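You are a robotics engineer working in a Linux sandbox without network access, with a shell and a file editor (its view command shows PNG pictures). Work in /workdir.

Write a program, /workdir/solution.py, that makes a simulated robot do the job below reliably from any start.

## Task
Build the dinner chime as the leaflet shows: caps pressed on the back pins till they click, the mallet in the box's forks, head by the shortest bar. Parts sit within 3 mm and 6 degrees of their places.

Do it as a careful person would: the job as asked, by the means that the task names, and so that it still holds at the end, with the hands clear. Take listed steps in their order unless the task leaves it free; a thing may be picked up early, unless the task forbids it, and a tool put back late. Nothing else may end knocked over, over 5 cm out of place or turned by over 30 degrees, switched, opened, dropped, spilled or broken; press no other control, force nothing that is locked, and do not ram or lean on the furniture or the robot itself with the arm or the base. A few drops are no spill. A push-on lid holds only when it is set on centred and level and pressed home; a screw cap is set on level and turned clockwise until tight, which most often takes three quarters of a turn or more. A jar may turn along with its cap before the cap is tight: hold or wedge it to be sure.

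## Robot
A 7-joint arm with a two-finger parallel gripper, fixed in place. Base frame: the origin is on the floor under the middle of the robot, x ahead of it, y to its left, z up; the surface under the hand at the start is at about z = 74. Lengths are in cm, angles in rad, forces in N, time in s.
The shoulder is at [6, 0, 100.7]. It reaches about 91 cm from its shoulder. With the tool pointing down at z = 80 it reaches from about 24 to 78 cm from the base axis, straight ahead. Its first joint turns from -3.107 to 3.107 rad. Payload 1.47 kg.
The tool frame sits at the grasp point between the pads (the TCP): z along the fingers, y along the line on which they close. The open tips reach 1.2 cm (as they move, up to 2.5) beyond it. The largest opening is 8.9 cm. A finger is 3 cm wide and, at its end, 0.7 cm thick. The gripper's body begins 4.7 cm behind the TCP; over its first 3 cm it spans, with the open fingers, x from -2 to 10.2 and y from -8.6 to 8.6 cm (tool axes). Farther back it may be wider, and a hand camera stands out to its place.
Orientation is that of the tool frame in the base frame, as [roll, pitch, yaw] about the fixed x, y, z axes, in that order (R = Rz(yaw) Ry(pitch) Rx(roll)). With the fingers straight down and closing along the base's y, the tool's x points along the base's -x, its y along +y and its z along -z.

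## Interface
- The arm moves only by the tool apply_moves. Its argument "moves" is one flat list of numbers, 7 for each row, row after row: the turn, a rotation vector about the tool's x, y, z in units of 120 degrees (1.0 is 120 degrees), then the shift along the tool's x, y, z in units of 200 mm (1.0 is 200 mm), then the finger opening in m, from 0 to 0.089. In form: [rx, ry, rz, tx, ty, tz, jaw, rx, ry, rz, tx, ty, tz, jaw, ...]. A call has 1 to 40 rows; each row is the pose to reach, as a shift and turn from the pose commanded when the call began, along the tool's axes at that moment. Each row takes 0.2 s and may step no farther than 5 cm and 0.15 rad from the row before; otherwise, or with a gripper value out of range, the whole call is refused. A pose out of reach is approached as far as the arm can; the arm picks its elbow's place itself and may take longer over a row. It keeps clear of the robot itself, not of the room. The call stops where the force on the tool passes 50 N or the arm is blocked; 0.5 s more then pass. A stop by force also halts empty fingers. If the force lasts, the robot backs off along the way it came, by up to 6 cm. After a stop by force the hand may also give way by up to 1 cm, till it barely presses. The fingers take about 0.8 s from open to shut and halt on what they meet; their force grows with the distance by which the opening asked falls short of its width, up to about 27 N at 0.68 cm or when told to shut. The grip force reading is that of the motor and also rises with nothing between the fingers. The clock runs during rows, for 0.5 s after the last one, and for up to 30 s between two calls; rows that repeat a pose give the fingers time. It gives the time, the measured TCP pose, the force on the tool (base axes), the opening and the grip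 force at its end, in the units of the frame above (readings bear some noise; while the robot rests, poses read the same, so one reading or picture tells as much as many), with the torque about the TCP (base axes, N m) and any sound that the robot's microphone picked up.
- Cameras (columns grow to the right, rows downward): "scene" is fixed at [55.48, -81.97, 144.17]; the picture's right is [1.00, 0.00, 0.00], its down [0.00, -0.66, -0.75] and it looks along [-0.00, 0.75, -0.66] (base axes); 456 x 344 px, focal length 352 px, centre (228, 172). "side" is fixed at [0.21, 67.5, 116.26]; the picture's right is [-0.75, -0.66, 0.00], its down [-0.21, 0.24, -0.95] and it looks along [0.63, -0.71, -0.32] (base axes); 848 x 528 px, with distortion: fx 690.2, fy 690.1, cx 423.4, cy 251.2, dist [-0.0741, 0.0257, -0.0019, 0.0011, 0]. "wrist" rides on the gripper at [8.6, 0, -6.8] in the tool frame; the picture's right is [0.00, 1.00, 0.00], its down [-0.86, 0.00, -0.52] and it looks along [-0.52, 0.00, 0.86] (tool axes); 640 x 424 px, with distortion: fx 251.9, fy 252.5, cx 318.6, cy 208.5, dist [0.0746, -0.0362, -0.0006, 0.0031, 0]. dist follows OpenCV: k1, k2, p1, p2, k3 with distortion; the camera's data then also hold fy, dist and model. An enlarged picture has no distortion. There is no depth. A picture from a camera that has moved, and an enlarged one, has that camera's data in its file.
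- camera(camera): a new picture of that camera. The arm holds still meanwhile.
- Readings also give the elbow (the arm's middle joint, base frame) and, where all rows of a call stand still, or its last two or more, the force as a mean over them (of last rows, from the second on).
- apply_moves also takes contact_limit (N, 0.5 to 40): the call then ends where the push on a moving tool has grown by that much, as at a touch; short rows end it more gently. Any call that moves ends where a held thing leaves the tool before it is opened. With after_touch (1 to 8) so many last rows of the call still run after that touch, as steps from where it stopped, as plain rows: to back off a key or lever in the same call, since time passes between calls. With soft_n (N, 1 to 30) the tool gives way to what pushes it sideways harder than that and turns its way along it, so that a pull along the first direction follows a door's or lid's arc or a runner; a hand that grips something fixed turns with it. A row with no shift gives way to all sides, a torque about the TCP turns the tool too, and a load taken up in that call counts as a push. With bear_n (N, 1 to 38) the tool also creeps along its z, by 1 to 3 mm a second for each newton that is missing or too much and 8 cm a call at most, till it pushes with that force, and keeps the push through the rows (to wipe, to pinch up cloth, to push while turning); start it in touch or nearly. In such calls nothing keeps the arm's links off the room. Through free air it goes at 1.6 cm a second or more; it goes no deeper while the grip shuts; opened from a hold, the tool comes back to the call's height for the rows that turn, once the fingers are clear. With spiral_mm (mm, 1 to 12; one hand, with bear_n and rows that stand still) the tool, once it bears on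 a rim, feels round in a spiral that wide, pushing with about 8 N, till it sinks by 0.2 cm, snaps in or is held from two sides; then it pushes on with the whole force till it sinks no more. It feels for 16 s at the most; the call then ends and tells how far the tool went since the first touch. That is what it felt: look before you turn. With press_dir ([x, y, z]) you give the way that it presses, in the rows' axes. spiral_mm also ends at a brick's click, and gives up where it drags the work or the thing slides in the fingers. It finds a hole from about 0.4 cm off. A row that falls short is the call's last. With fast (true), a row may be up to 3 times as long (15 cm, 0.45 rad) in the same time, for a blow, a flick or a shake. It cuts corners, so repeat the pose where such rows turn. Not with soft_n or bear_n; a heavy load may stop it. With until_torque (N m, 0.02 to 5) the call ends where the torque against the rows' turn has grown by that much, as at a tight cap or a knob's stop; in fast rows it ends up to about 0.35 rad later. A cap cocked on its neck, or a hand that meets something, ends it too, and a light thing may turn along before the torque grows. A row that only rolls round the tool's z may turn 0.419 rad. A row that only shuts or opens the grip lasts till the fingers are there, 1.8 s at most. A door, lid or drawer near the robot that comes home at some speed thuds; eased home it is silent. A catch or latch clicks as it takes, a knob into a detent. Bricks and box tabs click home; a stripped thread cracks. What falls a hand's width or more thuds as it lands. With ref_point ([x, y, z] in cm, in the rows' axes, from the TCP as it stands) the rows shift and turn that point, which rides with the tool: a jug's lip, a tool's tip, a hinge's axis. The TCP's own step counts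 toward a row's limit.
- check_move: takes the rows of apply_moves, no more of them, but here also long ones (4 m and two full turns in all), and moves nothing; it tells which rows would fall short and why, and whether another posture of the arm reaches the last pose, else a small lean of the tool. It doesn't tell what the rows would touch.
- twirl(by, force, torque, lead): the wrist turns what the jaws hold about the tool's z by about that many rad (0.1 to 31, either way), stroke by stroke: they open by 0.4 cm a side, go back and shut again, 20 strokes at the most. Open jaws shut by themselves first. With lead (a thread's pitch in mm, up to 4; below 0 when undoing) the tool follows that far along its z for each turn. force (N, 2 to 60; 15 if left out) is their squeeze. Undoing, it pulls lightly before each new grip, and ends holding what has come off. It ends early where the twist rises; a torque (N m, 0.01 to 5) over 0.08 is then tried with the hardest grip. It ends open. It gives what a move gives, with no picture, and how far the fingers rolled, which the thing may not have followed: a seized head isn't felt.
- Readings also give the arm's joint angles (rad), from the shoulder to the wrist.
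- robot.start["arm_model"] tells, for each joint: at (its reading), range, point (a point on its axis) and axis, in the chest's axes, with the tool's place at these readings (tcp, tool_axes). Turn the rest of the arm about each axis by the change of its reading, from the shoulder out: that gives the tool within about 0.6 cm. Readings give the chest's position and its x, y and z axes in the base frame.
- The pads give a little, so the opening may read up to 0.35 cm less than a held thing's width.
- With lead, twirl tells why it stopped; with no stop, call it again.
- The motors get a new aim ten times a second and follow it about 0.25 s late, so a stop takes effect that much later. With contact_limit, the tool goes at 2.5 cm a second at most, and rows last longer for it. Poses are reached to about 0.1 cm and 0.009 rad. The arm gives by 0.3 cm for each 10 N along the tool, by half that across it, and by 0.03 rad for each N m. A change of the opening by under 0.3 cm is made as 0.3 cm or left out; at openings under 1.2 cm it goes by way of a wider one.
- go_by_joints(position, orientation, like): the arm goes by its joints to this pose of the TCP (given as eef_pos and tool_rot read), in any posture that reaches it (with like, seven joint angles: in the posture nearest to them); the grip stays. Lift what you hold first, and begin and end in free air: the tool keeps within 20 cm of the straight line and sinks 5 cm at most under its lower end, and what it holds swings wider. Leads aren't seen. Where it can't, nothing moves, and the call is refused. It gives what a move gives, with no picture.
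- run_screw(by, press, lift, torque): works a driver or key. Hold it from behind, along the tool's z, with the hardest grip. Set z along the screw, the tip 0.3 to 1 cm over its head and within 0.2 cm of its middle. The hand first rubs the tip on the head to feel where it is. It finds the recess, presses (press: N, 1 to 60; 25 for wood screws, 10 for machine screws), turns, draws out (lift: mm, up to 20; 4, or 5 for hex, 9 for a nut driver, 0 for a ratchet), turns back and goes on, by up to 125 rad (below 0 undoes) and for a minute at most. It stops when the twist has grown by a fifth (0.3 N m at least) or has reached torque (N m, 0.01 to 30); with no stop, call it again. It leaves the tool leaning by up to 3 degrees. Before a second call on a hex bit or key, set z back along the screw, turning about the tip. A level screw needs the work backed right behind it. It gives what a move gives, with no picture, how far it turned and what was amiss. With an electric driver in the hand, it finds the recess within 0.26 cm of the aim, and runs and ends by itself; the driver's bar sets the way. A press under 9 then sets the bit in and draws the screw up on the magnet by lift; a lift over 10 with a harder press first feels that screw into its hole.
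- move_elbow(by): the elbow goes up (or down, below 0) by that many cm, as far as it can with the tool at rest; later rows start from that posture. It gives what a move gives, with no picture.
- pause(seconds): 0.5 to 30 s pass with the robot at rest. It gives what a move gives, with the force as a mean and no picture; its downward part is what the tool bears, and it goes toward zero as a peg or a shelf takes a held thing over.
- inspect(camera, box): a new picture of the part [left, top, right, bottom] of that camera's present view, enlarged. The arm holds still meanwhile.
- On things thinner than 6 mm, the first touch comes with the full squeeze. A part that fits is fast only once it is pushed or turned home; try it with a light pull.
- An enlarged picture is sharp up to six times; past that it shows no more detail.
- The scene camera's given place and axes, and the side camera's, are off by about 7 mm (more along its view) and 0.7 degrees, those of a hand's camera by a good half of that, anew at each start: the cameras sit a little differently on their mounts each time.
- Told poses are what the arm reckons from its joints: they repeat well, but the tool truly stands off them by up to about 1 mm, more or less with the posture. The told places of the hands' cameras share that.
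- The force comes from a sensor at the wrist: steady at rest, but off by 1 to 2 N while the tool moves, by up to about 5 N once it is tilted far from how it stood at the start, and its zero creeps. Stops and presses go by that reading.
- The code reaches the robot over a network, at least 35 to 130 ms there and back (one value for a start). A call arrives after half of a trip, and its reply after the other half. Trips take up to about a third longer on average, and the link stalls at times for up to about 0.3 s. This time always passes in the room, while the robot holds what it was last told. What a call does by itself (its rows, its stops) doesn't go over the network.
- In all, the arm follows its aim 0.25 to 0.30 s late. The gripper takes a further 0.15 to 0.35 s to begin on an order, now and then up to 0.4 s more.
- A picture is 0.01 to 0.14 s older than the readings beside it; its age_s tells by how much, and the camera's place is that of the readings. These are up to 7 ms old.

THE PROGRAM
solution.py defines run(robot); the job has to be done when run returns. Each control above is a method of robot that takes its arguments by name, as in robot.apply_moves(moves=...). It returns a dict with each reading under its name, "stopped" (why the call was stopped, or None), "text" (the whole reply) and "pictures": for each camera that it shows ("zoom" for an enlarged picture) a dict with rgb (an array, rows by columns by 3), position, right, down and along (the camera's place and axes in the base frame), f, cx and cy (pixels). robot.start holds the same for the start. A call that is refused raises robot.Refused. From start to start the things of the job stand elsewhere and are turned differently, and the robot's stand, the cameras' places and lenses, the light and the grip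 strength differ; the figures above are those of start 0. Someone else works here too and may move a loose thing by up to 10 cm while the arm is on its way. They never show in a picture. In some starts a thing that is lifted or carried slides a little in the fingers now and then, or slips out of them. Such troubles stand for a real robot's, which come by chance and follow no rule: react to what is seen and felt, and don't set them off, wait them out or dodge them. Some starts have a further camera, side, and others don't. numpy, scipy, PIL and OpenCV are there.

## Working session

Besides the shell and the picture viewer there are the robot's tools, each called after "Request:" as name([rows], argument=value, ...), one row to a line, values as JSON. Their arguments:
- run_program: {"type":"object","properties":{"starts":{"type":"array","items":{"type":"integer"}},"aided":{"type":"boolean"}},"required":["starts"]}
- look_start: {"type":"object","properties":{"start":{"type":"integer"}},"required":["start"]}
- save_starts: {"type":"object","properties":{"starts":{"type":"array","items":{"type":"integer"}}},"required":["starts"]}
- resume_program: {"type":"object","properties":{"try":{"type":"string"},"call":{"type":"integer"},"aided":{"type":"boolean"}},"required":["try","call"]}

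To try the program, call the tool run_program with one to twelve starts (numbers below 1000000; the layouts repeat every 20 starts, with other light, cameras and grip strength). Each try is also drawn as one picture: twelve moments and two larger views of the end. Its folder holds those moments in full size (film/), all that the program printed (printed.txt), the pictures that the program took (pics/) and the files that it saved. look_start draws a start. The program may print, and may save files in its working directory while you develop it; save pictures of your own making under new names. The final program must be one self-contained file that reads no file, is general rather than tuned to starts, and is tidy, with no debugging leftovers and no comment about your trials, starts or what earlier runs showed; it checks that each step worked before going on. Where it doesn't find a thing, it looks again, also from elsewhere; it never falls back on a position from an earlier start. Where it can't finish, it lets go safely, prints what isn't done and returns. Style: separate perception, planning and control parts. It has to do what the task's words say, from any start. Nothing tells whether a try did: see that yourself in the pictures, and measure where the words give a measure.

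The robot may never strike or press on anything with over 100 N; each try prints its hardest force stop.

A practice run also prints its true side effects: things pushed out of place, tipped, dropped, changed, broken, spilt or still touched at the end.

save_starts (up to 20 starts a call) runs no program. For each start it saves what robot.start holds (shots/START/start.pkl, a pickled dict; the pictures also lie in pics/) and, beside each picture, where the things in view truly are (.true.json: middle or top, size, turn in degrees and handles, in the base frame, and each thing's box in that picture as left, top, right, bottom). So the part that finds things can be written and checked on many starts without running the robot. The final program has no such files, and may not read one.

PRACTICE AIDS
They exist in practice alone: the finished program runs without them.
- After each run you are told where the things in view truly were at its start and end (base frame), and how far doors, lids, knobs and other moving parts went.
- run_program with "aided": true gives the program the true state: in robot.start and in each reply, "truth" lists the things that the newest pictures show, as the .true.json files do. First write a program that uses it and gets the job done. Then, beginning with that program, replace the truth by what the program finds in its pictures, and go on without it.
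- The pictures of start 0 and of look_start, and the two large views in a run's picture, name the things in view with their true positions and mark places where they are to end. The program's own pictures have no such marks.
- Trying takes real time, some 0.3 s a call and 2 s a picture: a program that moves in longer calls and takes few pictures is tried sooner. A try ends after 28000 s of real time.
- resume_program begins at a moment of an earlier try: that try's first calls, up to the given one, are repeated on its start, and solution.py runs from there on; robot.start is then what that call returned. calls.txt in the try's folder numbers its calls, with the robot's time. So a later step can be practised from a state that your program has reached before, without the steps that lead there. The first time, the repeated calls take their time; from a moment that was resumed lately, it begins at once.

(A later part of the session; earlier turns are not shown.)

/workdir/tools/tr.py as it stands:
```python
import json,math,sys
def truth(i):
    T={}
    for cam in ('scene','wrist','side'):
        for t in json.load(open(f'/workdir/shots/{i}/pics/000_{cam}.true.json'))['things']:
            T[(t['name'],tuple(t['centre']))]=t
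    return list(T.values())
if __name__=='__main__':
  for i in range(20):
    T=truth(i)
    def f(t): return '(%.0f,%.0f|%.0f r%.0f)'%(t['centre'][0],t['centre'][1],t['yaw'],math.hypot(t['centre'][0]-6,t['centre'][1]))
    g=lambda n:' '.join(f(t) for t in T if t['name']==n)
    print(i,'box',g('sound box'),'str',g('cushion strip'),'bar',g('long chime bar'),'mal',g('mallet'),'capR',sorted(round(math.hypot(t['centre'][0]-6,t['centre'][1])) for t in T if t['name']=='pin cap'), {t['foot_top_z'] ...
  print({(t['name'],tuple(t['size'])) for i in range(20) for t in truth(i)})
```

```bash
cd /workdir; python3 - <<'E'
import pickle,numpy as np,glob
from scipy.spatial.transform import Rotation as Ro
L=pickle.load(open('runs/006_start31/log.pkl','rb'))
for p in L:
    Rc=np.array([p['right'],p['down'],p['along']]).T
    print(p['tag'],(p['R'].T@(p['position']-p['tcp'])).round(2),(p['R'].T@Rc)[:,2].round(4),(p['R'].T@Rc)[:,0].round(4),p['age_s'])
import cv2
for tag in ('survey',):
    ims=[]
    for f in sorted(glob.glob('runs/006*/log.pkl'))[:2]:
        ims.append(np.hstack([p['rgb'] for p in pickle.load(open(f,'rb')) if p['tag']==tag]))
    ims.append(np.hstack([p['rgb'] for p in L[6:9]]))
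    cv2.imwrite('viz/a.png',np.vstack(ims)[:,:,::-1])
E
```

```text
survey [ 8.6   0.03 -6.83] [-0.5162 -0.0013  0.8565] [-2.000e-04  9.999e-01  1.200e-03] 0.038
survey [ 8.57  0.08 -6.73] [-0.5159 -0.0009  0.8567] [7.0e-04 1.0e+00 1.5e-03] 0.054
survey [ 8.64  0.09 -6.8 ] [-5.166e-01 -8.000e-04  8.562e-01] [3.0e-04 1.0e+00 1.1e-03] 0.054
box [ 8.7   0.07 -6.78] [-0.518  -0.0012  0.8554] [0.0019 0.9999 0.0025] 0.037
box [ 8.56  0.03 -6.81] [-0.5156 -0.0019  0.8568] [-5.e-04  1.e+00  2.e-03] 0.053
box [ 8.6  -0.05 -6.74] [-0.5164  0.0014  0.8563] [ 0.001  1.    -0.001] 0.029
longest chime bar [ 8.6   0.07 -6.77] [-0.516  -0.0009  0.8565] [3.0e-04 1.0e+00 1.2e-03] 0.055
cushion strip [ 8.58  0.15 -6.81] [-5.164e-01 -3.000e-04  8.563e-01] [-1.e-03  1.e+00 -3.e-04] 0.038
pin cap [ 8.63  0.08 -6.79] [-0.5152 -0.0014  0.8571] [-1.0e-04  1.0e+00  1.6e-03] 0.037
mallet [ 8.6   0.03 -6.78] [-5.160e-01 -8.000e-04  8.565e-01] [-2.e-04  1.e+00  8.e-04] 0.044
```

View /workdir/viz/a.png

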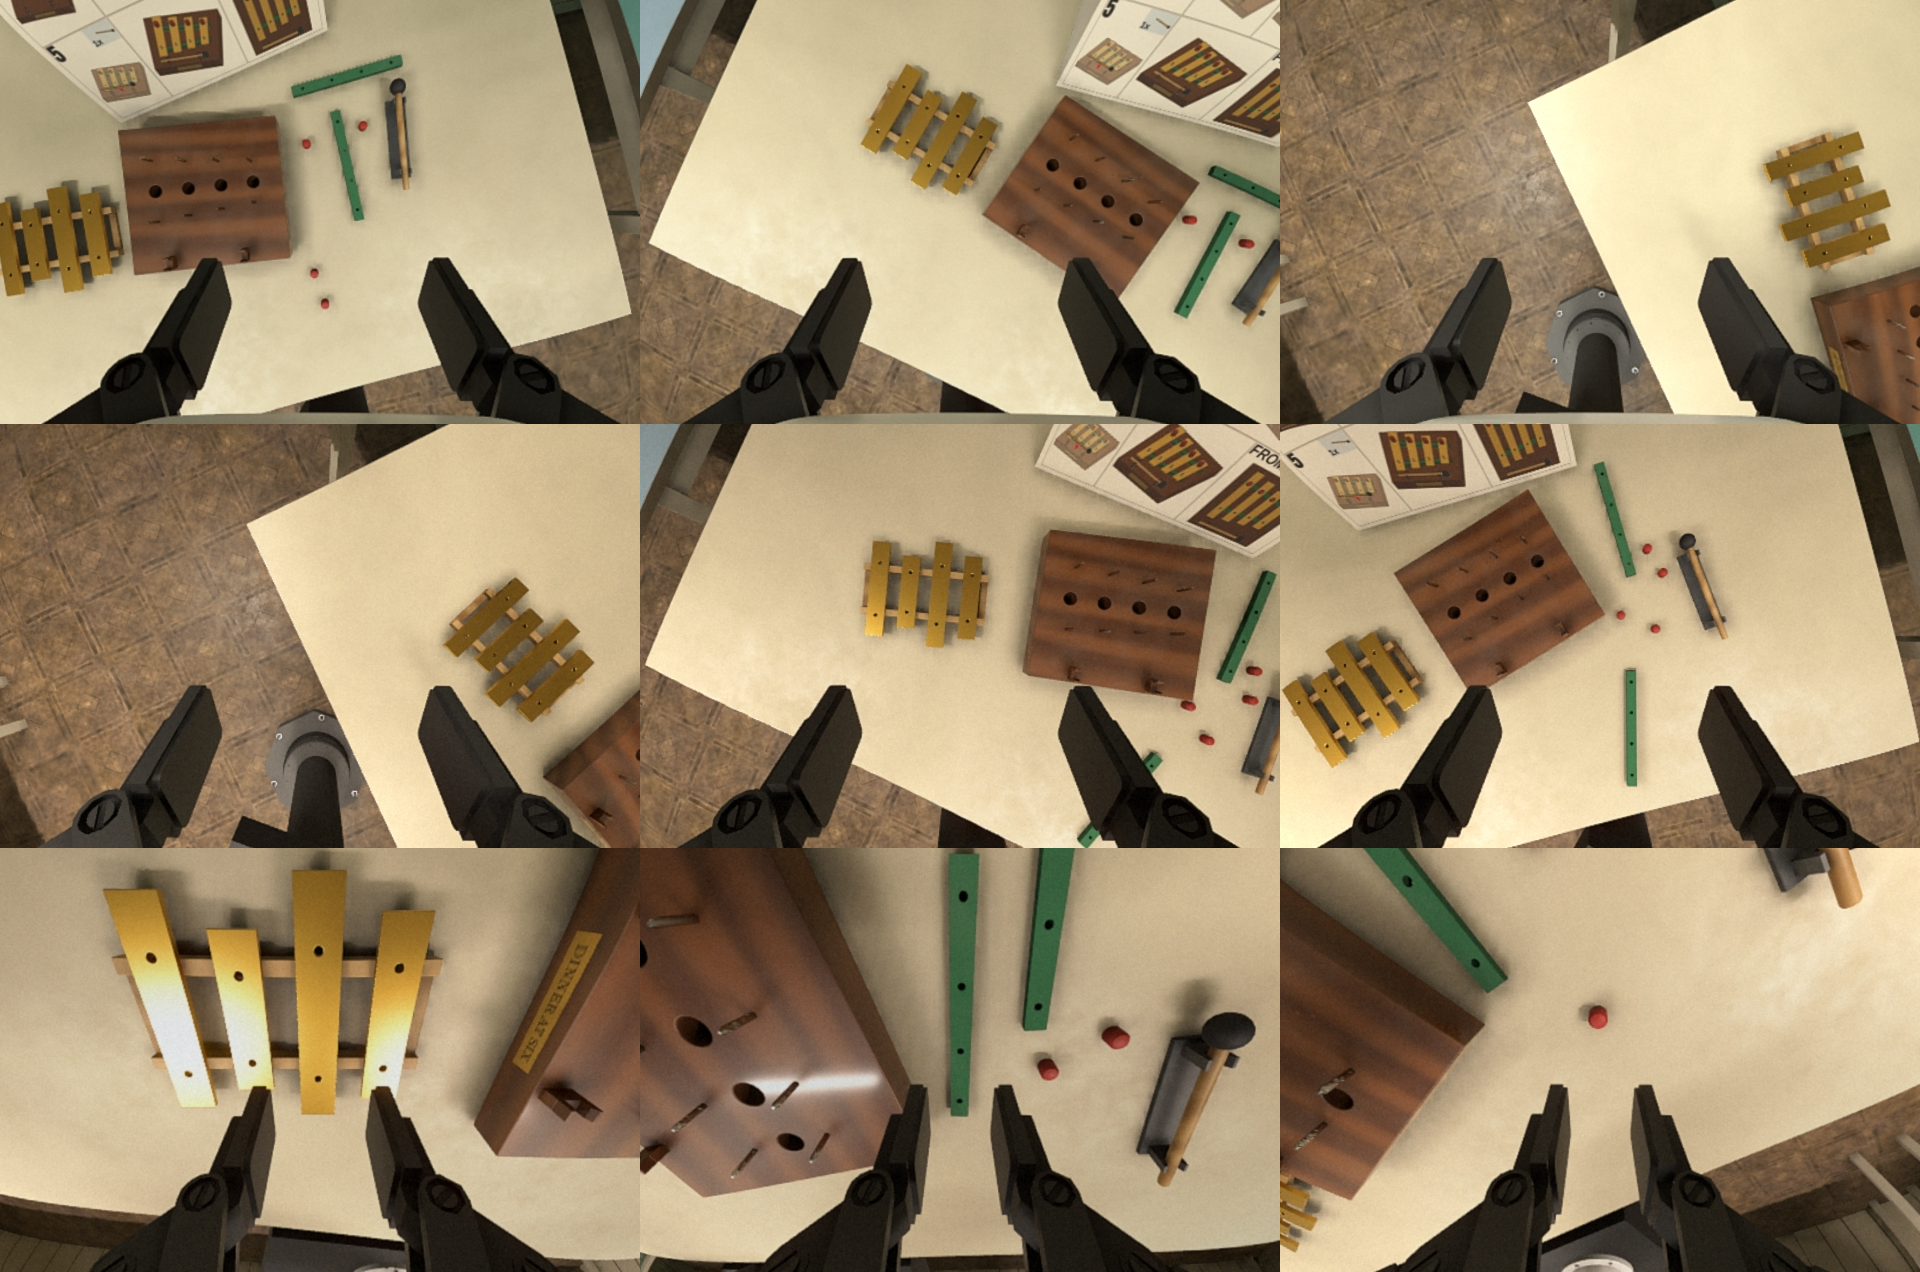

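```bash
cd /workdir; cat > src/10_model.py <<'E'
"""Build the dinner chime: strips on the pin rows, bars on the pins, caps on the back pins, mallet in the forks.

Parts of this file: geometry, the kit's shapes, perception, planning, control, and the job itself.
Lengths are in cm and angles in rad; poses are 4 x 4 matrices in the base frame.
"""
import math
from dataclasses import dataclass, field

import cv2
import numpy as np
from scipy.spatial.transform import Rotation

rad = math.radians

# ---------------------------------------------------------------------------------------------------------------------
# Geometry
# ---------------------------------------------------------------------------------------------------------------------

UP = np.array([0.0, 0.0, 1.0])


def wrap(angle):
    return (angle + math.pi) % (2 * math.pi) - math.pi


def pose_of(rotation, position):
    pose = np.eye(4)
    pose[:3, :3] = rotation
    pose[:3, 3] = position
    return pose


def twist(six):
    """The pose made of a shift (first three) and a rotation vector (last three)."""
    return pose_of(cv2.Rodrigues(np.array(six[3:], float))[0], six[:3])


def flat_pose(x, y, z, yaw=0.0):
    return twist([x, y, z, 0.0, 0.0, yaw])


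def inverse(pose):
    return pose_of(pose[:3, :3].T, -pose[:3, :3].T @ pose[:3, 3])


def apply(pose, points):
    return np.asarray(points, float) @ pose[:3, :3].T + pose[:3, 3]


def shifted(pose, shift):
    return pose_of(pose[:3, :3], pose[:3, 3] + shift)


def yaw_of(pose):
    return math.atan2(pose[1, 0], pose[0, 0])


def tilt_of(pose):
    return math.acos(np.clip(pose[2, 2], -1, 1))


def turn_between(a, b):
    return Rotation.from_matrix(a[:3, :3].T @ b[:3, :3]).as_rotvec()


def gap_xy(a, b):
    return math.hypot(a[0, 3] - b[0, 3], a[1, 3] - b[1, 3])


def cuboid(size, centre=(0, 0, 0)):
    signs = np.array([[x, y, z] for x in (-1, 1) for y in (-1, 1) for z in (-1, 1)])
    return signs * np.array(size) / 2 + centre


def ring(radius, centre=(0, 0, 0), count=20):
    angles = np.arange(count) * 2 * math.pi / count
    return np.column_stack([radius * np.cos(angles), radius * np.sin(angles), np.zeros(count)]) + centre


def ball(radius, centre):
    return np.vstack([ring(radius * math.cos(a), np.add(centre, UP * radius * math.sin(a)), 24)
                      for a in np.linspace(-1.45, 1.45, 13)])

E
cat > tools/data.py <<'E'
import pickle,glob,re,numpy as np,sys
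sys.path.insert(0,'/workdir/tools')
from tr import truth
def sets(pat='runs/00[67]*/log.pkl'):
    for f in sorted(glob.glob('/workdir/'+pat)):
        s=int(re.search(r'start(\d+)',f).group(1))
        yield s,pickle.load(open(f,'rb')),truth(s%20)
def load(*parts):
    import types
    m=types.ModuleType('sol'); sys.modules['sol']=m
    src=''.join(open(f).read() for f in sorted(glob.glob('/workdir/src/[0-9]*.py')))
    open('/tmp/sol_built.py','w').write(src)
    exec(compile(src,'/tmp/sol_built.py','exec'),m.__dict__); return m
E
cat > /tmp/col.py <<'E'
import sys; sys.path.insert(0,'/workdir/tools')
from data import *
import cv2
def proj(p,P):
    R=np.array([p['right'],p['down'],p['along']]); q=(np.atleast_2d(P)-p['position'])@R.T
    K=np.array([[p['f'],0,p['cx']],[0,p['fy'],p['cy']],[0,0,1]])
    return cv2.projectPoints(q,np.zeros(3),np.zeros(3),K,p['dist'])[0][:,0]
for s,L,T in sets():
    out={}
    for p in L:
        if p['tag'] not in('survey',):continue
        im=cv2.GaussianBlur(p['rgb'].astype(np.float32),(0,0),.8)+6
        a=np.log(im[...,0]/im[...,1]); b=np.log(im[...,1]/im[...,2]); l=im.mean(2)
        m=(l>np.percentile(l,60))&(im.max(2)<255)
        a0,b0,l0=np.median(a[m]),np.median(b[m]),np.median(l[m]); out.setdefault('tab',[]).append((a0,b0,l0/100))
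        for t in T:
            c=np.array(t['centre']); y=np.radians(t['yaw']); d=np.array([np.cos(y),np.sin(y),0]); e=np.array([-d[1],d[0],0])
            n=t['name'].split()[-1]; pts={}
            if n=='box': pts={'box':[c+[0,0,.5]+e*k+d*j for k in(-7,-5,-2,5,8,10) for j in (-11,0,11)]}
            if n=='strip': pts={n:[c+[0,0,.5]+d*k for k in(-5.6,0,5.6)]}
            if n=='bar': pts={n:[c+e*k for k in(-2,0,2)]}
            if n=='cap': pts={n:[c]}
            if n=='mallet': pts={'shaft':[c+d*k for k in(-3,0,3)],'head':[c+d*8.5]}
            for k,P in pts.items():
                for u,v in proj(p,np.array(P)):
                    if 100<u<540 and 5<v<255:
                        u,v=int(u),int(v); sl=(slice(v-3,v+4),slice(u-3,u+4))
                        key={'cap':a[sl],'shaft':b[sl]+a[sl],'strip':-a[sl]}.get(k)
                        if key is not None:
                            i=np.argsort(key.ravel())[-6]; v+=i//7-3; u+=i%7-3
                        out.setdefault(k,[]).append((a[v,u]-a0,b[v,u]-b0,l[v,u]/l0))
    print(s,' '.join('%s %s'%(k,' '.join('%.2f'%x for x in np.median(out[k],0))) for k in ('tab','box','strip','bar','cap','shaft','head') if k in out))
E
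python3 /tmp/col.py
```

```text
22 tab 0.06 0.19 2.06 box 0.32 0.18 0.38 strip -0.62 0.22 0.42 bar 0.21 0.79 0.45 cap 0.92 -0.01 0.48 shaft 0.18 0.29 0.63 head -0.02 -0.15 0.30
28 tab 0.10 0.21 2.01 box 0.34 0.20 0.38 strip -0.59 0.21 0.41 bar 0.21 0.78 0.48 cap 0.89 0.02 0.43 shaft 0.18 0.26 0.70 head -0.00 -0.16 0.26
31 tab 0.10 0.21 2.00 box 0.33 0.18 0.39 strip -0.61 0.21 0.42 bar 0.18 0.71 0.68 cap 0.90 0.02 0.41 shaft 0.18 0.24 0.68 head -0.01 -0.13 0.29
37 tab 0.06 0.18 2.02 box 0.33 0.20 0.41 strip -0.62 0.22 0.43 bar 0.16 0.69 0.80 cap 0.82 0.00 0.49 shaft 0.19 0.28 0.64 head 0.03 -0.01 0.28
21 tab 0.06 0.18 1.80 box 0.31 0.18 0.39 strip -0.64 0.21 0.41 bar 0.20 0.82 0.42 cap 0.91 0.02 0.43 shaft 0.20 0.30 0.62 head -0.04 -0.14 0.26
23 tab 0.03 0.14 1.89 box 0.32 0.18 0.40 strip -0.64 0.21 0.44 bar 0.18 0.71 0.62 cap 0.88 -0.02 0.47 shaft 0.18 0.26 0.67 head -0.02 -0.16 0.28
24 tab 0.08 0.20 1.86 box 0.33 0.22 0.37 strip -0.63 0.22 0.42 bar 0.20 0.75 0.49 cap 0.80 -0.02 0.51 shaft 0.19 0.32 0.57 head -0.03 -0.11 0.23
26 tab 0.09 0.17 1.94 box 0.31 0.19 0.40 strip -0.62 0.21 0.42 bar 0.19 0.73 0.54 cap 0.90 0.03 0.45 shaft 0.19 0.31 0.62 head -0.03 -0.15 0.28
32 tab 0.07 0.19 2.08 box 0.35 0.19 0.42 strip -0.58 0.23 0.44 bar 0.21 0.77 0.49 cap 0.92 -0.00 0.51 shaft 0.18 0.28 0.71 head -0.00 -0.11 0.28
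33 tab 0.03 0.17 2.02 box 0.31 0.16 0.43 strip -0.60 0.20 0.52 bar 0.20 0.73 0.57 cap 0.88 -0.02 0.54 shaft 0.17 0.26 0.67 head -0.03 -0.15 0.28
34 tab 0.07 0.23 1.96 box 0.34 0.20 0.38 strip -0.62 0.21 0.49 bar 0.22 0.79 0.43 cap 0.86 -0.00 0.52 shaft 0.17 0.23 0.67 head -0.03 -0.15 0.31
35 tab 0.06 0.18 2.10 box 0.32 0.19 0.41 strip -0.61 0.20 0.44 bar 0.21 0.75 0.49 cap 0.85 -0.01 0.48 shaft 0.17 0.24 0.68 head -0.03 -0.15 0.28
```

```bash
cd /workdir; cat > src/15_kit.py <<'E'

# ---------------------------------------------------------------------------------------------------------------------
# The kit and the hand
# ---------------------------------------------------------------------------------------------------------------------

TABLE_Z = 74.0
BOX_SIZE = (27.0, 25.0, 4.0)
PIN_HEIGHT = 3.1
BAR_LENGTHS = (19.0, 17.0, 15.0, 13.0)
BAR_XS = (-8.4, -2.8, 2.8, 8.4)
BAR_ROW_Y = 1.5
BAR_HOLE_SHARE = 0.276
SOUND_HOLE_RADIUS = 1.1
RACK_HEIGHT = 1.4
MALLET_SEAT = (0.05, -10.92, 2.1)
MALLET_REST_HEIGHT = 2.55
HEAD_X, HEAD_RADIUS = 8.5, 1.35


@dataclass(eq=False)
class Piece:
    """A convex body (or a flat patch) of one shade, whose outline is searched for in pictures."""
    points: np.ndarray
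    shade: str
    spacing: float
    top_only: bool = False


@dataclass(eq=False)
class Shape:
    """A kind of thing. Parts have their origin in the middle and x along their length."""
    kind: str
    size: tuple
    pieces: list


def cylinder_along_x(radius, start, end):
    return np.vstack([ring(radius, (0, 0, x), 16)[:, [2, 0, 1]] for x in (start, end)])


BOX = Shape("box", BOX_SIZE,
            [Piece(cuboid(BOX_SIZE, (0, 0, -BOX_SIZE[2] / 2)), "wood", 0.5, top_only=True)]
            + [Piece(ring(SOUND_HOLE_RADIUS, (x, BAR_ROW_Y, 0), 24), "hole", 0.3) for x in BAR_XS])
STRIP = Shape("strip", (21.0, 1.8, 1.0), [Piece(cuboid((21.0, 1.8, 1.0)), "green", 0.25)])
BARS = [Shape("bar", (length, 3.2, 0.6), [Piece(cuboid((length, 3.2, 0.6)), "brass", 0.25)]) for length in BAR_LENGTHS]
CAP = Shape("cap", (1.6, 1.6, 1.6),
            [Piece(np.vstack([ring(0.8, (0, 0, -0.8)), ring(0.8, (0, 0, 0.5)), ring(0.55, (0, 0, 0.8))]), "red", 0.12)])
MALLET = Shape("mallet", (19.7, 1.0, 1.0),
               [Piece(cylinder_along_x(0.5, -9.85, 7.2), "tan", 0.3), Piece(ball(HEAD_RADIUS, (HEAD_X, 0, 0)), "dark", 0.15)])


def pin_xy(column, back):
    """Where a pin stands on the box. The box's origin is the middle of its top, with y toward the back."""
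    return BAR_XS[column], BAR_ROW_Y + (1 if back else -1) * BAR_HOLE_SHARE * BAR_LENGTHS[column]


def tip_length(opening):
    """How far the finger tips reach beyond the TCP."""
    return float(np.interp(opening, [0.0, 1.8, 3.0, 4.2, 6.0, 8.9], [2.46, 2.54, 2.5, 2.4, 2.13, 1.25]))


def finger_hulls(opening):
    """Convex bodies, in the tool frame, that hold all that the hand camera sees of the two fingers."""
    tip, inner = tip_length(opening), opening / 2
    hulls = []
    for side in (-1, 1):
        pad = [[x, side * y, z] for x in (-1.75, 1.75)
               for y, z in ((inner - 0.1, tip + 0.1), (inner + 0.95, tip + 0.1), (inner - 0.1, tip - 6.5), (inner + 1.6, tip - 4.5))]
        links = [[x, side * y, z] for x in (-2.0, 2.0)
                 for y, z in ((inner + 0.1, tip - 4.2), (inner + 2.0, tip - 4.0), (inner - 0.2, tip - 7.5), (7.5, -5.5), (0.0, -6.0))]
        hulls += [np.array(pad), np.array(links)]
    return hulls

E
cat > src/20_view.py <<'E'

# ---------------------------------------------------------------------------------------------------------------------
# Perception: pictures
# ---------------------------------------------------------------------------------------------------------------------

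def ramp(value, low, high):
    return np.clip((value - low) / (high - low), 0.0, 1.0)


def hull_seen_from(eye, points):
    """The corners of a convex body's outline as seen from a point, in clockwise order on the picture."""
    rays = points - eye
    rays /= np.linalg.norm(rays, axis=1, keepdims=True)
    along = rays.mean(axis=0)
    along /= np.linalg.norm(along)
    right = np.cross(along, np.eye(3)[np.argmin(np.abs(along))])
    right /= np.linalg.norm(right)
    flat = np.column_stack([rays @ right, rays @ np.cross(along, right)]) / np.maximum(rays @ along, 0.02)[:, None]
    return cv2.convexHull((flat * 1000).astype(np.float32), clockwise=False, returnPoints=False)[:, 0]


def behind_hull(eye, hull, points):
    """Which of the points lie within the outline of a convex body, as seen from the eye."""
    corners = hull[hull_seen_from(eye, hull)] - eye
    normals = np.cross(corners, np.roll(corners, -1, axis=0))
    return np.all((points - eye) @ normals.T > 0, axis=1)


class Mount:
    """How the hand camera truly sits, as a correction to its told pose."""

    def __init__(self):
        self.error = np.eye(4)


class View:
    """One picture of the hand camera, with its geometry and its colours relative to the table's."""

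    def __init__(self, picture, tool, opening, mount):
        self.rgb = np.asarray(picture["rgb"], np.float32)
        axes = np.column_stack([picture["right"], picture["down"], picture["along"]])
        self.told = pose_of(Rotation.from_matrix(axes).as_matrix(), picture["position"])
        self.tool, self.mount = tool, mount
        self.focal = picture["f"]
        self.matrix = np.array([[picture["f"], 0, picture["cx"] - 0.5],
                                [0, picture.get("fy", picture["f"]), picture["cy"] - 0.5], [0, 0, 1]])
        self.dist = np.array(picture.get("dist", np.zeros(5)), float)
        self.screens = [apply(tool, hull) for hull in finger_hulls(opening)]
        self.smooth = cv2.GaussianBlur(np.sqrt(self.rgb + 8), (0, 0), 0.7)
        self._shades = {}
        self._measure_colours()

    def _measure_colours(self):
        image = cv2.GaussianBlur(self.rgb, (0, 0), 0.8) + 6
        redness, yellowness = np.log(image[..., 0] / image[..., 1]), np.log(image[..., 1] / image[..., 2])
        light = image.mean(axis=2)
        creamy = (np.abs(redness - 0.06) < 0.16) & (np.abs(yellowness - 0.19) < 0.17) & (light > 90)
        table = creamy & (image.max(axis=2) < 257)
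        if table.sum() > 3000:
            self.redness = redness - np.median(redness[table])
            self.yellowness = yellowness - np.median(yellowness[table])
            self.light = light / np.median(light[creamy])
        else:
            self.redness, self.yellowness, self.light = redness - 0.06, yellowness - 0.19, light / 220

    def shade(self, name):
        """How much each pixel looks like the named material, from 0 to 1."""
        if name not in self._shades:
            r, y, light = self.redness, self.yellowness, self.light
            lit = ramp(light, 0.08, 0.16)
            rules = {
                "green": lambda: ramp(-r, 0.2, 0.45) * ramp(y, -0.1, 0.05),
                "red": lambda: ramp(r - np.maximum(y, 0), 0.35, 0.65) * ramp(r, 0.45, 0.65) * lit,
                "gold": lambda: ramp(y - np.maximum(r, 0), 0.25, 0.45) * ramp(r, -0.2, -0.05) * lit,
                "brass": lambda: np.maximum(self.shade("gold"), ramp(self.rgb[..., :2].min(axis=2), 225, 250) * ramp(light, 1.0, 1.1)),
                "wood": lambda: ramp(r, 0.1, 0.24) * ramp(-r, -0.75, -0.6) * ramp(-y, -0.6, -0.45) * ramp(-light, -0.8, -0.6) * lit,
                "tan": lambda: ramp(r, 0.05, 0.15) * ramp(y, 0.08, 0.2) * ramp(-y, -0.7, -0.55) * ramp(light, 0.3, 0.45) * ramp(r - y, 0.2, 0.05),
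                "dark": lambda: ramp(-light, -0.5, -0.35) * ramp(-np.abs(r), -0.25, -0.12) * ramp(-y, -0.2, -0.05),
                "hole": lambda: ramp(-light, -0.28, -0.16),
                "table": lambda: ramp(-np.abs(r), -0.2, -0.12) * ramp(-np.abs(y), -0.3, -0.2) * ramp(light, 0.35, 0.5),
            }
            self._shades[name] = rules[name]().astype(np.float32)
        return self._shades[name]

    @property
    def pose(self):
        return self.told @ self.mount.error

    @property
    def eye(self):
        return self.pose[:3, 3]

    def project(self, points, pose=None):
        """Pixels and depths of base-frame points."""
        local = apply(inverse(self.pose if pose is None else pose), points)
        depth = local[:, 2]
        x, y = np.clip(local[:, :2] / np.maximum(depth, 1e-3)[:, None], -1.5, 1.5).T
        k1, k2, p1, p2, k3 = self.dist[:5]
        r2 = x * x + y * y
        gain = 1 + r2 * (k1 + r2 * (k2 + r2 * k3))
        bent = np.column_stack([x * gain + 2 * p1 * x * y + p2 * (r2 + 2 * x * x),
                                y * gain + p1 * (r2 + 2 * y * y) + 2 * p2 * x * y])
        bent[r2 > 2.3] = 9.0
        return bent * np.diag(self.matrix)[:2] + self.matrix[:2, 2], depth

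    def on_plane(self, pixels, z):
        """Where the rays through these pixels meet a level plane."""
        flat = cv2.undistortPoints(np.asarray(pixels, np.float64).reshape(-1, 1, 2), self.matrix, self.dist)[:, 0]
        rays = np.column_stack([flat, np.ones(len(flat))]) @ self.pose[:3, :3].T
        return self.eye + rays * ((z - self.eye[2]) / np.minimum(rays[:, 2], -0.05))[:, None]

    def sees(self, points, screens=(), border=4):
        """Which base-frame points are in the picture and hidden neither by the fingers nor by the given bodies."""
        pixels, depth = self.project(points)
        height, width = self.rgb.shape[:2]
        seen = (depth > 2) & np.all((pixels >= border) & (pixels <= [width - 1 - border, height - 1 - border]), axis=1)
        for hull in list(self.screens) + list(screens):
            seen &= ~behind_hull(self.eye, hull, points)
        return seen

    def sample(self, image, pixels):
        pixels = np.asarray(pixels, np.float32)
        grid = pixels if pixels.ndim == 3 else pixels[None]
        values = cv2.remap(image, grid[..., 0], grid[..., 1], cv2.INTER_LINEAR, borderMode=cv2.BORDER_REPLICATE)
        return values if pixels.ndim == 3 else values[0]

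    def share(self, name, points, screens=()):
        """The mean likeness to a material at those of the points that can be seen, or None if too few can."""
        seen = self.sees(points, screens)
        if seen.sum() < 0.3 * len(points):
            return None
        return float(self.sample(self.shade(name), self.project(points[seen])[0]).mean())

    def plan_map(self, image, z, origin, cell, count):
        """The image laid out on a level plane (rows along y, columns along x), and where it is known."""
        ys, xs = np.mgrid[0:count, 0:count] * cell
        points = np.column_stack([xs.ravel() + origin[0], ys.ravel() + origin[1], np.full(xs.size, z)])
        known = self.sees(points).reshape(count, count)
        return self.sample(image, self.project(points)[0].reshape(count, count, 2)) * known, known


# ---------------------------------------------------------------------------------------------------------------------
# Perception: fitting shapes to their outlines
# ---------------------------------------------------------------------------------------------------------------------

ON_TABLE = (2.0, 2.0, 0.02, 0.002, 0.002, 0.3)
MOUNT_SPREAD = np.array([0.3, 0.3, 0.3, 0.008, 0.008, 0.008])


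@dataclass
class Fit:
    """A pose, with how well the pictures bear it out."""
    pose: np.ndarray
    support: float          # share of the visible outline that was found where the pose puts it
    seen: float             # share of the outline that was visible
    spread: np.ndarray      # how uncertain the pose's six numbers remain
    error: float = 0.0      # of the outline, in pixels


def solids(shape, pose):
    return [apply(pose, piece.points) for piece in shape.pieces if piece.shade != "hole"]


def outline_points(piece, eye):
    """Points along a piece's outline as seen from the eye, and the outline's direction there (both in its own frame)."""
    corners = piece.points[hull_seen_from(eye, piece.points)]
    steps = np.roll(corners, -1, axis=0) - corners
    lengths = np.linalg.norm(steps, axis=1)
    ends = np.cumsum(lengths)
    marks = np.arange(piece.spacing / 2, ends[-1], piece.spacing)
    edge = np.searchsorted(ends, marks)
    points = corners[edge] + steps[edge] * (1 - (ends[edge] - marks) / lengths[edge])[:, None]
    keep = points[:, 2] > piece.points[:, 2].max() - 1e-6 if piece.top_only else np.ones(len(points), bool)
    return points[keep], (steps[edge] / lengths[edge, None])[keep]


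def find_edges(view, shade, pixels, normals, reach):
    """Along each normal, the offset in pixels of the best step from the shade to anything else, and its strength."""
    half = math.ceil(reach.max()) + 4
    offsets = np.arange(-2 * half, 2 * half + 1) / 2
    grid = pixels[:, None] + normals[:, None] * offsets[None, :, None]
    colour, likeness = view.sample(view.smooth, grid), view.sample(view.shade(shade), grid)
    step = np.linalg.norm(colour[:, 6:-2] - colour[:, 2:-6], axis=2)
    inside, outside, offsets = likeness[:, :-8], likeness[:, 8:], offsets[4:-4]
    peak = np.zeros(step.shape, bool)
    peak[:, 1:-1] = (step[:, 1:-1] >= step[:, :-2]) & (step[:, 1:-1] > step[:, 2:])
    strength = np.minimum(step, 3.0) / 3.0 * (0.2 + 0.8 * inside) * (1 - 0.8 * outside) * peak
    strength *= np.abs(offsets) <= reach[:, None]
    best = np.clip(np.argmax(strength * np.exp(-0.5 * (offsets / reach[:, None]) ** 2), axis=1), 1, len(offsets) - 2)
    rows = np.arange(len(best))
    before, at, after = step[rows, best - 1], step[rows, best], step[rows, best + 1]
    shift = np.clip(0.5 * (before - after) / np.minimum(before - 2 * at + after, -1e-6), -0.5, 0.5)
    return offsets[best] + shift / 2, strength[rows, best]


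def match_outline(shape, pose, view, reach_cm, screens):
    """Outline points of the shape that the view shows, each with the edge found near it."""
    eye = apply(inverse(pose), view.eye)
    bodies = solids(shape, pose)
    found, total = [], 0
    for index, piece in enumerate(shape.pieces):
        points, tangents = outline_points(piece, eye)
        total += len(points)
        others = [body for k, body in enumerate(bodies) if k != index and piece.shade != "hole"]
        seen = view.sees(apply(pose, points), list(screens) + others) if len(points) else np.zeros(0, bool)
        if not seen.any():
            continue
        points, tangents = points[seen], tangents[seen]
        pixels, depth = view.project(apply(pose, points))
        along = view.project(apply(pose, points + 0.05 * tangents))[0] - pixels
        scale = np.linalg.norm(along, axis=1) + 1e-9
        normals = np.column_stack([along[:, 1], -along[:, 0]]) / scale[:, None]
        offset, strength = find_edges(view, piece.shade, pixels, normals, np.clip(reach_cm * view.focal / depth, 2.0, 40.0))
        worth = np.minimum(scale / 0.05 * piece.spacing / 3.0, 1.0)
        found.append((points, pixels + normals * offset[:, None], normals, strength, worth))
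    return ([np.concatenate(column) for column in zip(*found)] if found else None), total


def fit_shape(shape, guess, views, freedom=ON_TABLE, reaches=(0.8, 0.4, 0.2, 0.1), screens=(), mount=None):
    """Move the shape till its outline meets the edges in the views.

    `freedom` is how far it may plausibly be from the guess, in its own frame. With `mount`, the way in which the
    camera sits on the hand is fitted too.
    """
    spread = np.array(freedom, float)
    params = np.zeros(6)
    if mount is not None:
        spread = np.concatenate([spread, MOUNT_SPREAD])
        params = np.concatenate([params, mount.error[:3, 3], turn_between(np.eye(4), mount.error)])
    for reach in reaches:
        matches = [(view,) + match_outline(shape, guess @ twist(params[:6]), view, reach, screens) for view in views]
        total = sum(match[2] for match in matches)
        matches = [(view, found) for view, found, _ in matches if found is not None]
        if not matches:
            return Fit(guess, 0.0, 0.0, spread[:6])

        def misses(values):
            pose = guess @ twist(values[:6])
            error = None if mount is None else twist(values[6:])
            return np.concatenate([
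                ((view.project(apply(pose, found[0]), None if error is None else view.told @ error)[0] - found[1]) * found[2]).sum(axis=1)
                for view, found in matches])

        strength, worth = (np.concatenate([found[k] for _, found in matches]) for k in (3, 4))
        pixels_per_cm = np.concatenate([view.focal / view.project(apply(guess, found[0]))[1] for view, found in matches])
        for narrowing in (1.0, 0.5, 0.3, 0.2):
            miss = misses(params)
            slopes = np.column_stack([(misses(params + 1e-4 * axis) - miss) / 1e-4 for axis in np.eye(len(params))])
            tolerance = np.maximum(reach * np.abs(pixels_per_cm) * narrowing, 0.7)
            weight = ramp(strength, 0.03, 0.3) * worth / (1 + (miss / tolerance) ** 2) ** 2
            normal = slopes.T @ (slopes * weight[:, None]) + np.diag(spread ** -2)
            params = params - np.linalg.solve(normal, slopes.T @ (weight * miss) + params / spread ** 2)
        if mount is not None:
            mount.error = twist(params[6:])
    miss = misses(params)
    agrees = (np.abs(miss) < 1.3) & (strength > 0.06)
    return Fit(guess @ twist(params[:6]), float(worth[agrees].sum() / worth.sum()), len(miss) / max(total, 1),
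               np.sqrt(np.diag(np.linalg.inv(normal)))[:6], float(np.sqrt(np.mean(miss[agrees] ** 2))) if agrees.any() else 9.0)

E
cat > tools/draw.py <<'E'
import cv2,numpy as np
def draw(S,view,items,scale=2,screens=False,crop=None):
    im=cv2.resize(view.rgb.astype(np.uint8),None,fx=scale,fy=scale,interpolation=cv2.INTER_CUBIC)
    def dot(px,c,r=1):
        for u,v in (px+0.5)*scale-0.5:
            if abs(u)<9999 and abs(v)<9999: cv2.circle(im,(int(round(u*8)),int(round(v*8))),r*6,c,-1,cv2.LINE_AA,3)
    for shape,pose in items:
        eye=S.apply(S.inverse(pose),view.eye)
        for pc in shape.pieces:
            p,_=S.outline_points(pc,eye)
            if len(p): P=S.apply(pose,p); dot(view.project(P[view.sees(P)])[0],(255,0,255))
    if screens:
        for h in view.screens:
            p,_=S.outline_points(S.Piece(h,'',0.1),view.eye); dot(view.project(p)[0],(0,255,255))
    if crop: im=im[crop[1]*scale:crop[3]*scale,crop[0]*scale:crop[2]*scale]
    return im
def tile(ims,cols,f='/workdir/viz/a.png'):
    h,w=ims[0].shape[:2]; ims=[cv2.resize(i,(w,h)) for i in ims]
    while len(ims)%cols: ims.append(np.zeros_like(ims[0]))
    cv2.imwrite(f,np.vstack([np.hstack(ims[i:i+cols]) for i in range(0,len(ims),cols)])[:,:,::-1])
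E
cat > /tmp/cal.py <<'E'
import sys; sys.path.insert(0,'/workdir/tools')
from data import *; from draw import *
S=load(); np.set_printoptions(precision=3,suppress=True,linewidth=170)
NOM=S.pose_of(np.array([[0,1,0],[-.8563,0,-.5165],[-.5165,0,.8563]]).T,[8.6,0,-6.8]); NOM[:3,:3]=S.Rotation.from_matrix(NOM[:3,:3]).as_matrix()
for s,L,T in sets():
  for mode in (0,1):
    m=S.Mount(); V=[S.View(p,S.pose_of(p['R'],p['tcp']),p['opening'],m) for p in L]
    if mode:
        for v in V: v.told=v.tool@NOM
    t=[t for t in T if t['name']=='sound box'][0]; g=S.flat_pose(*t['centre'][:2],78,np.radians(t['yaw']))
    W=[v for v,p in zip(V,L) if p['tag']=='box' or p['tag']=='survey' and np.linalg.norm(v.eye[:2]-g[:2,3])<25]
    f=S.fit_shape(S.BOX,g,W,freedom=(2,2,1,.002,.002,.2),reaches=(1.2,.8,.5,.3,.15,.1),mount=m)
    per=[S.fit_shape(S.BOX,f.pose,[v],reaches=(.3,.15,.1)) for v in W]
    d=np.array([[*(q.pose[:2,3]-f.pose[:2,3]),np.degrees(S.yaw_of(S.inverse(f.pose)@q.pose))] for q in per])
    print(s,mode,len(W),'d',f.pose[:3,3]-g[:3,3],'sup %.2f err %.2f'%(f.support,f.error),'mount',m.error[:3,3],np.degrees(S.turn_between(np.eye(4),m.error)),'per',d.std(0),'%.2f'%np.mean([q.error for q in per]))
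    if s==31 and mode==0: tile([draw(S,v,[(S.BOX,f.pose)],1,True) for v in (V[4],V[5],V[6],V[7])],2)
E
time python3 /tmp/cal.py
```

```text
22 0 5 d [-0.009  0.099  0.332] sup 0.99 err 0.32 mount [-0.214 -0.014 -0.436] [-0.129 -0.149 -0.003] per [0.006 0.005 0.034] 0.30
22 1 5 d [-0.002  0.051  0.407] sup 0.99 err 0.34 mount [-0.229 -0.054 -0.496] [-0.14  -0.177  0.091] per [0.017 0.018 0.051] 0.30
28 0 4 d [-0.022  0.065  0.544] sup 0.99 err 0.28 mount [ 0.054 -0.045  0.002] [-0.185 -0.447 -0.004] per [0.004 0.004 0.021] 0.27
28 1 4 d [ 0.006 -0.012  0.483] sup 0.99 err 0.29 mount [ 0.042 -0.128  0.074] [-0.245 -0.399 -0.121] per [0.002 0.006 0.039] 0.27
31 0 4 d [-0.04   0.016  0.217] sup 0.98 err 0.35 mount [-0.1    0.166  0.865] [ 0.377  0.151 -0.15 ] per [0.006 0.006 0.033] 0.33
31 1 4 d [-0.016  0.031  0.303] sup 0.99 err 0.36 mount [-0.182  0.213  0.794] [ 0.465  0.268 -0.122] per [0.007 0.015 0.013] 0.33
37 0 5 d [-0.039 -0.133  0.029] sup 0.90 err 0.54 mount [ 0.414 -0.039  1.091] [-0.264  0.301  0.032] per [0.053 0.047 0.114] 0.42
37 1 5 d [ 0.013 -0.015  0.246] sup 0.95 err 0.51 mount [0.42  0.033 0.878] [-0.104  0.289 -0.061] per [0.027 0.059 0.116] 0.38
21 0 4 d [0.006 0.108 0.309] sup 0.99 err 0.31 mount [-0.361  0.152  0.049] [-0.168 -0.145 -0.041] per [0.002 0.005 0.023] 0.29
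21 1 4 d [0.022 0.013 0.199] sup 0.98 err 0.32 mount [-0.342  0.087  0.147] [-0.122 -0.066 -0.124] per [0.005 0.018 0.068] 0.30
23 0 4 d [0.008 0.051 0.318] sup 0.98 err 0.30 mount [ 0.025 -0.287 -0.475] [-0.067 -0.081  0.412] per [0.01  0.014 0.026] 0.27
23 1 4 d [ 0.005 -0.147  0.052] sup 0.99 err 0.36 mount [ 0.094 -0.395 -0.231] [-0.077 -0.073  0.168] per [0.016 0.018 0.088] 0.28
24 0 4 d [-0.183  0.077  0.248] sup 0.97 err 0.49 mount [-0.251 -0.159 -0.842] [-0.075  0.507 -0.398] per [0.031 0.033 0.074] 0.39
24 1 4 d [-0.078  0.041  0.437] sup 0.98 err 0.40 mount [-0.21  -0.215 -1.044] [-0.096  0.306 -0.204] per [0.01  0.006 0.089] 0.38
26 0 4 d [-0.124  0.024  0.379] sup 0.98 err 0.41 mount [ 0.003  0.167 -0.216] [ 0.36  -0.186  0.146] per [0.007 0.015 0.064] 0.36
26 1 4 d [-0.028  0.011  0.346] sup 0.98 err 0.39 mount [ 0.045  0.054 -0.183] [ 0.277 -0.242  0.189] per [0.005 0.014 0.052] 0.36
32 0 4 d [-0.021  0.049  0.244] sup 0.98 err 0.33 mount [ 0.123 -0.088 -1.002] [ 0.239 -0.114 -0.121] per [0.007 0.005 0.049] 0.31
32 1 4 d [-0.038  0.045  0.455] sup 0.98 err 0.38 mount [ 0.101 -0.058 -1.175] [ 0.287 -0.124  0.18 ] per [0.011 0.029 0.049] 0.32
33 0 4 d [0.07  0.075 0.406] sup 0.99 err 0.32 mount [ 0.242 -0.288  0.044] [ 0.158 -0.064  0.272] per [0.001 0.005 0.029] 0.30
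33 1 4 d [-0.017 -0.085  0.322] sup 0.99 err 0.42 mount [ 0.11  -0.25   0.127] [0.291 0.237 0.033] per [0.008 0.028 0.102] 0.31
34 0 4 d [ 0.005 -0.054  0.314] sup 0.98 err 0.38 mount [-0.06  -0.016  0.288] [ 0.164  0.389 -0.296] per [0.011 0.002 0.041] 0.37
34 1 4 d [ 0.033 -0.022  0.325] sup 0.98 err 0.38 mount [-0.019 -0.07   0.268] [ 0.168  0.265 -0.093] per [0.01  0.004 0.039] 0.37
35 0 4 d [-0.023  0.08   0.5  ] sup 0.96 err 0.43 mount [-0.164 -0.194  0.027] [ 0.608  0.302 -0.544] per [0.007 0.033 0.056] 0.40
35 1 4 d [-0.043  0.123  0.502] sup 0.97 err 0.40 mount [-0.074 -0.27  -0.004] [ 0.506  0.09  -0.12 ] per [0.006 0.014 0.053] 0.38
real	0m12.006s
user	0m11.918s
sys	0m0.200s
```

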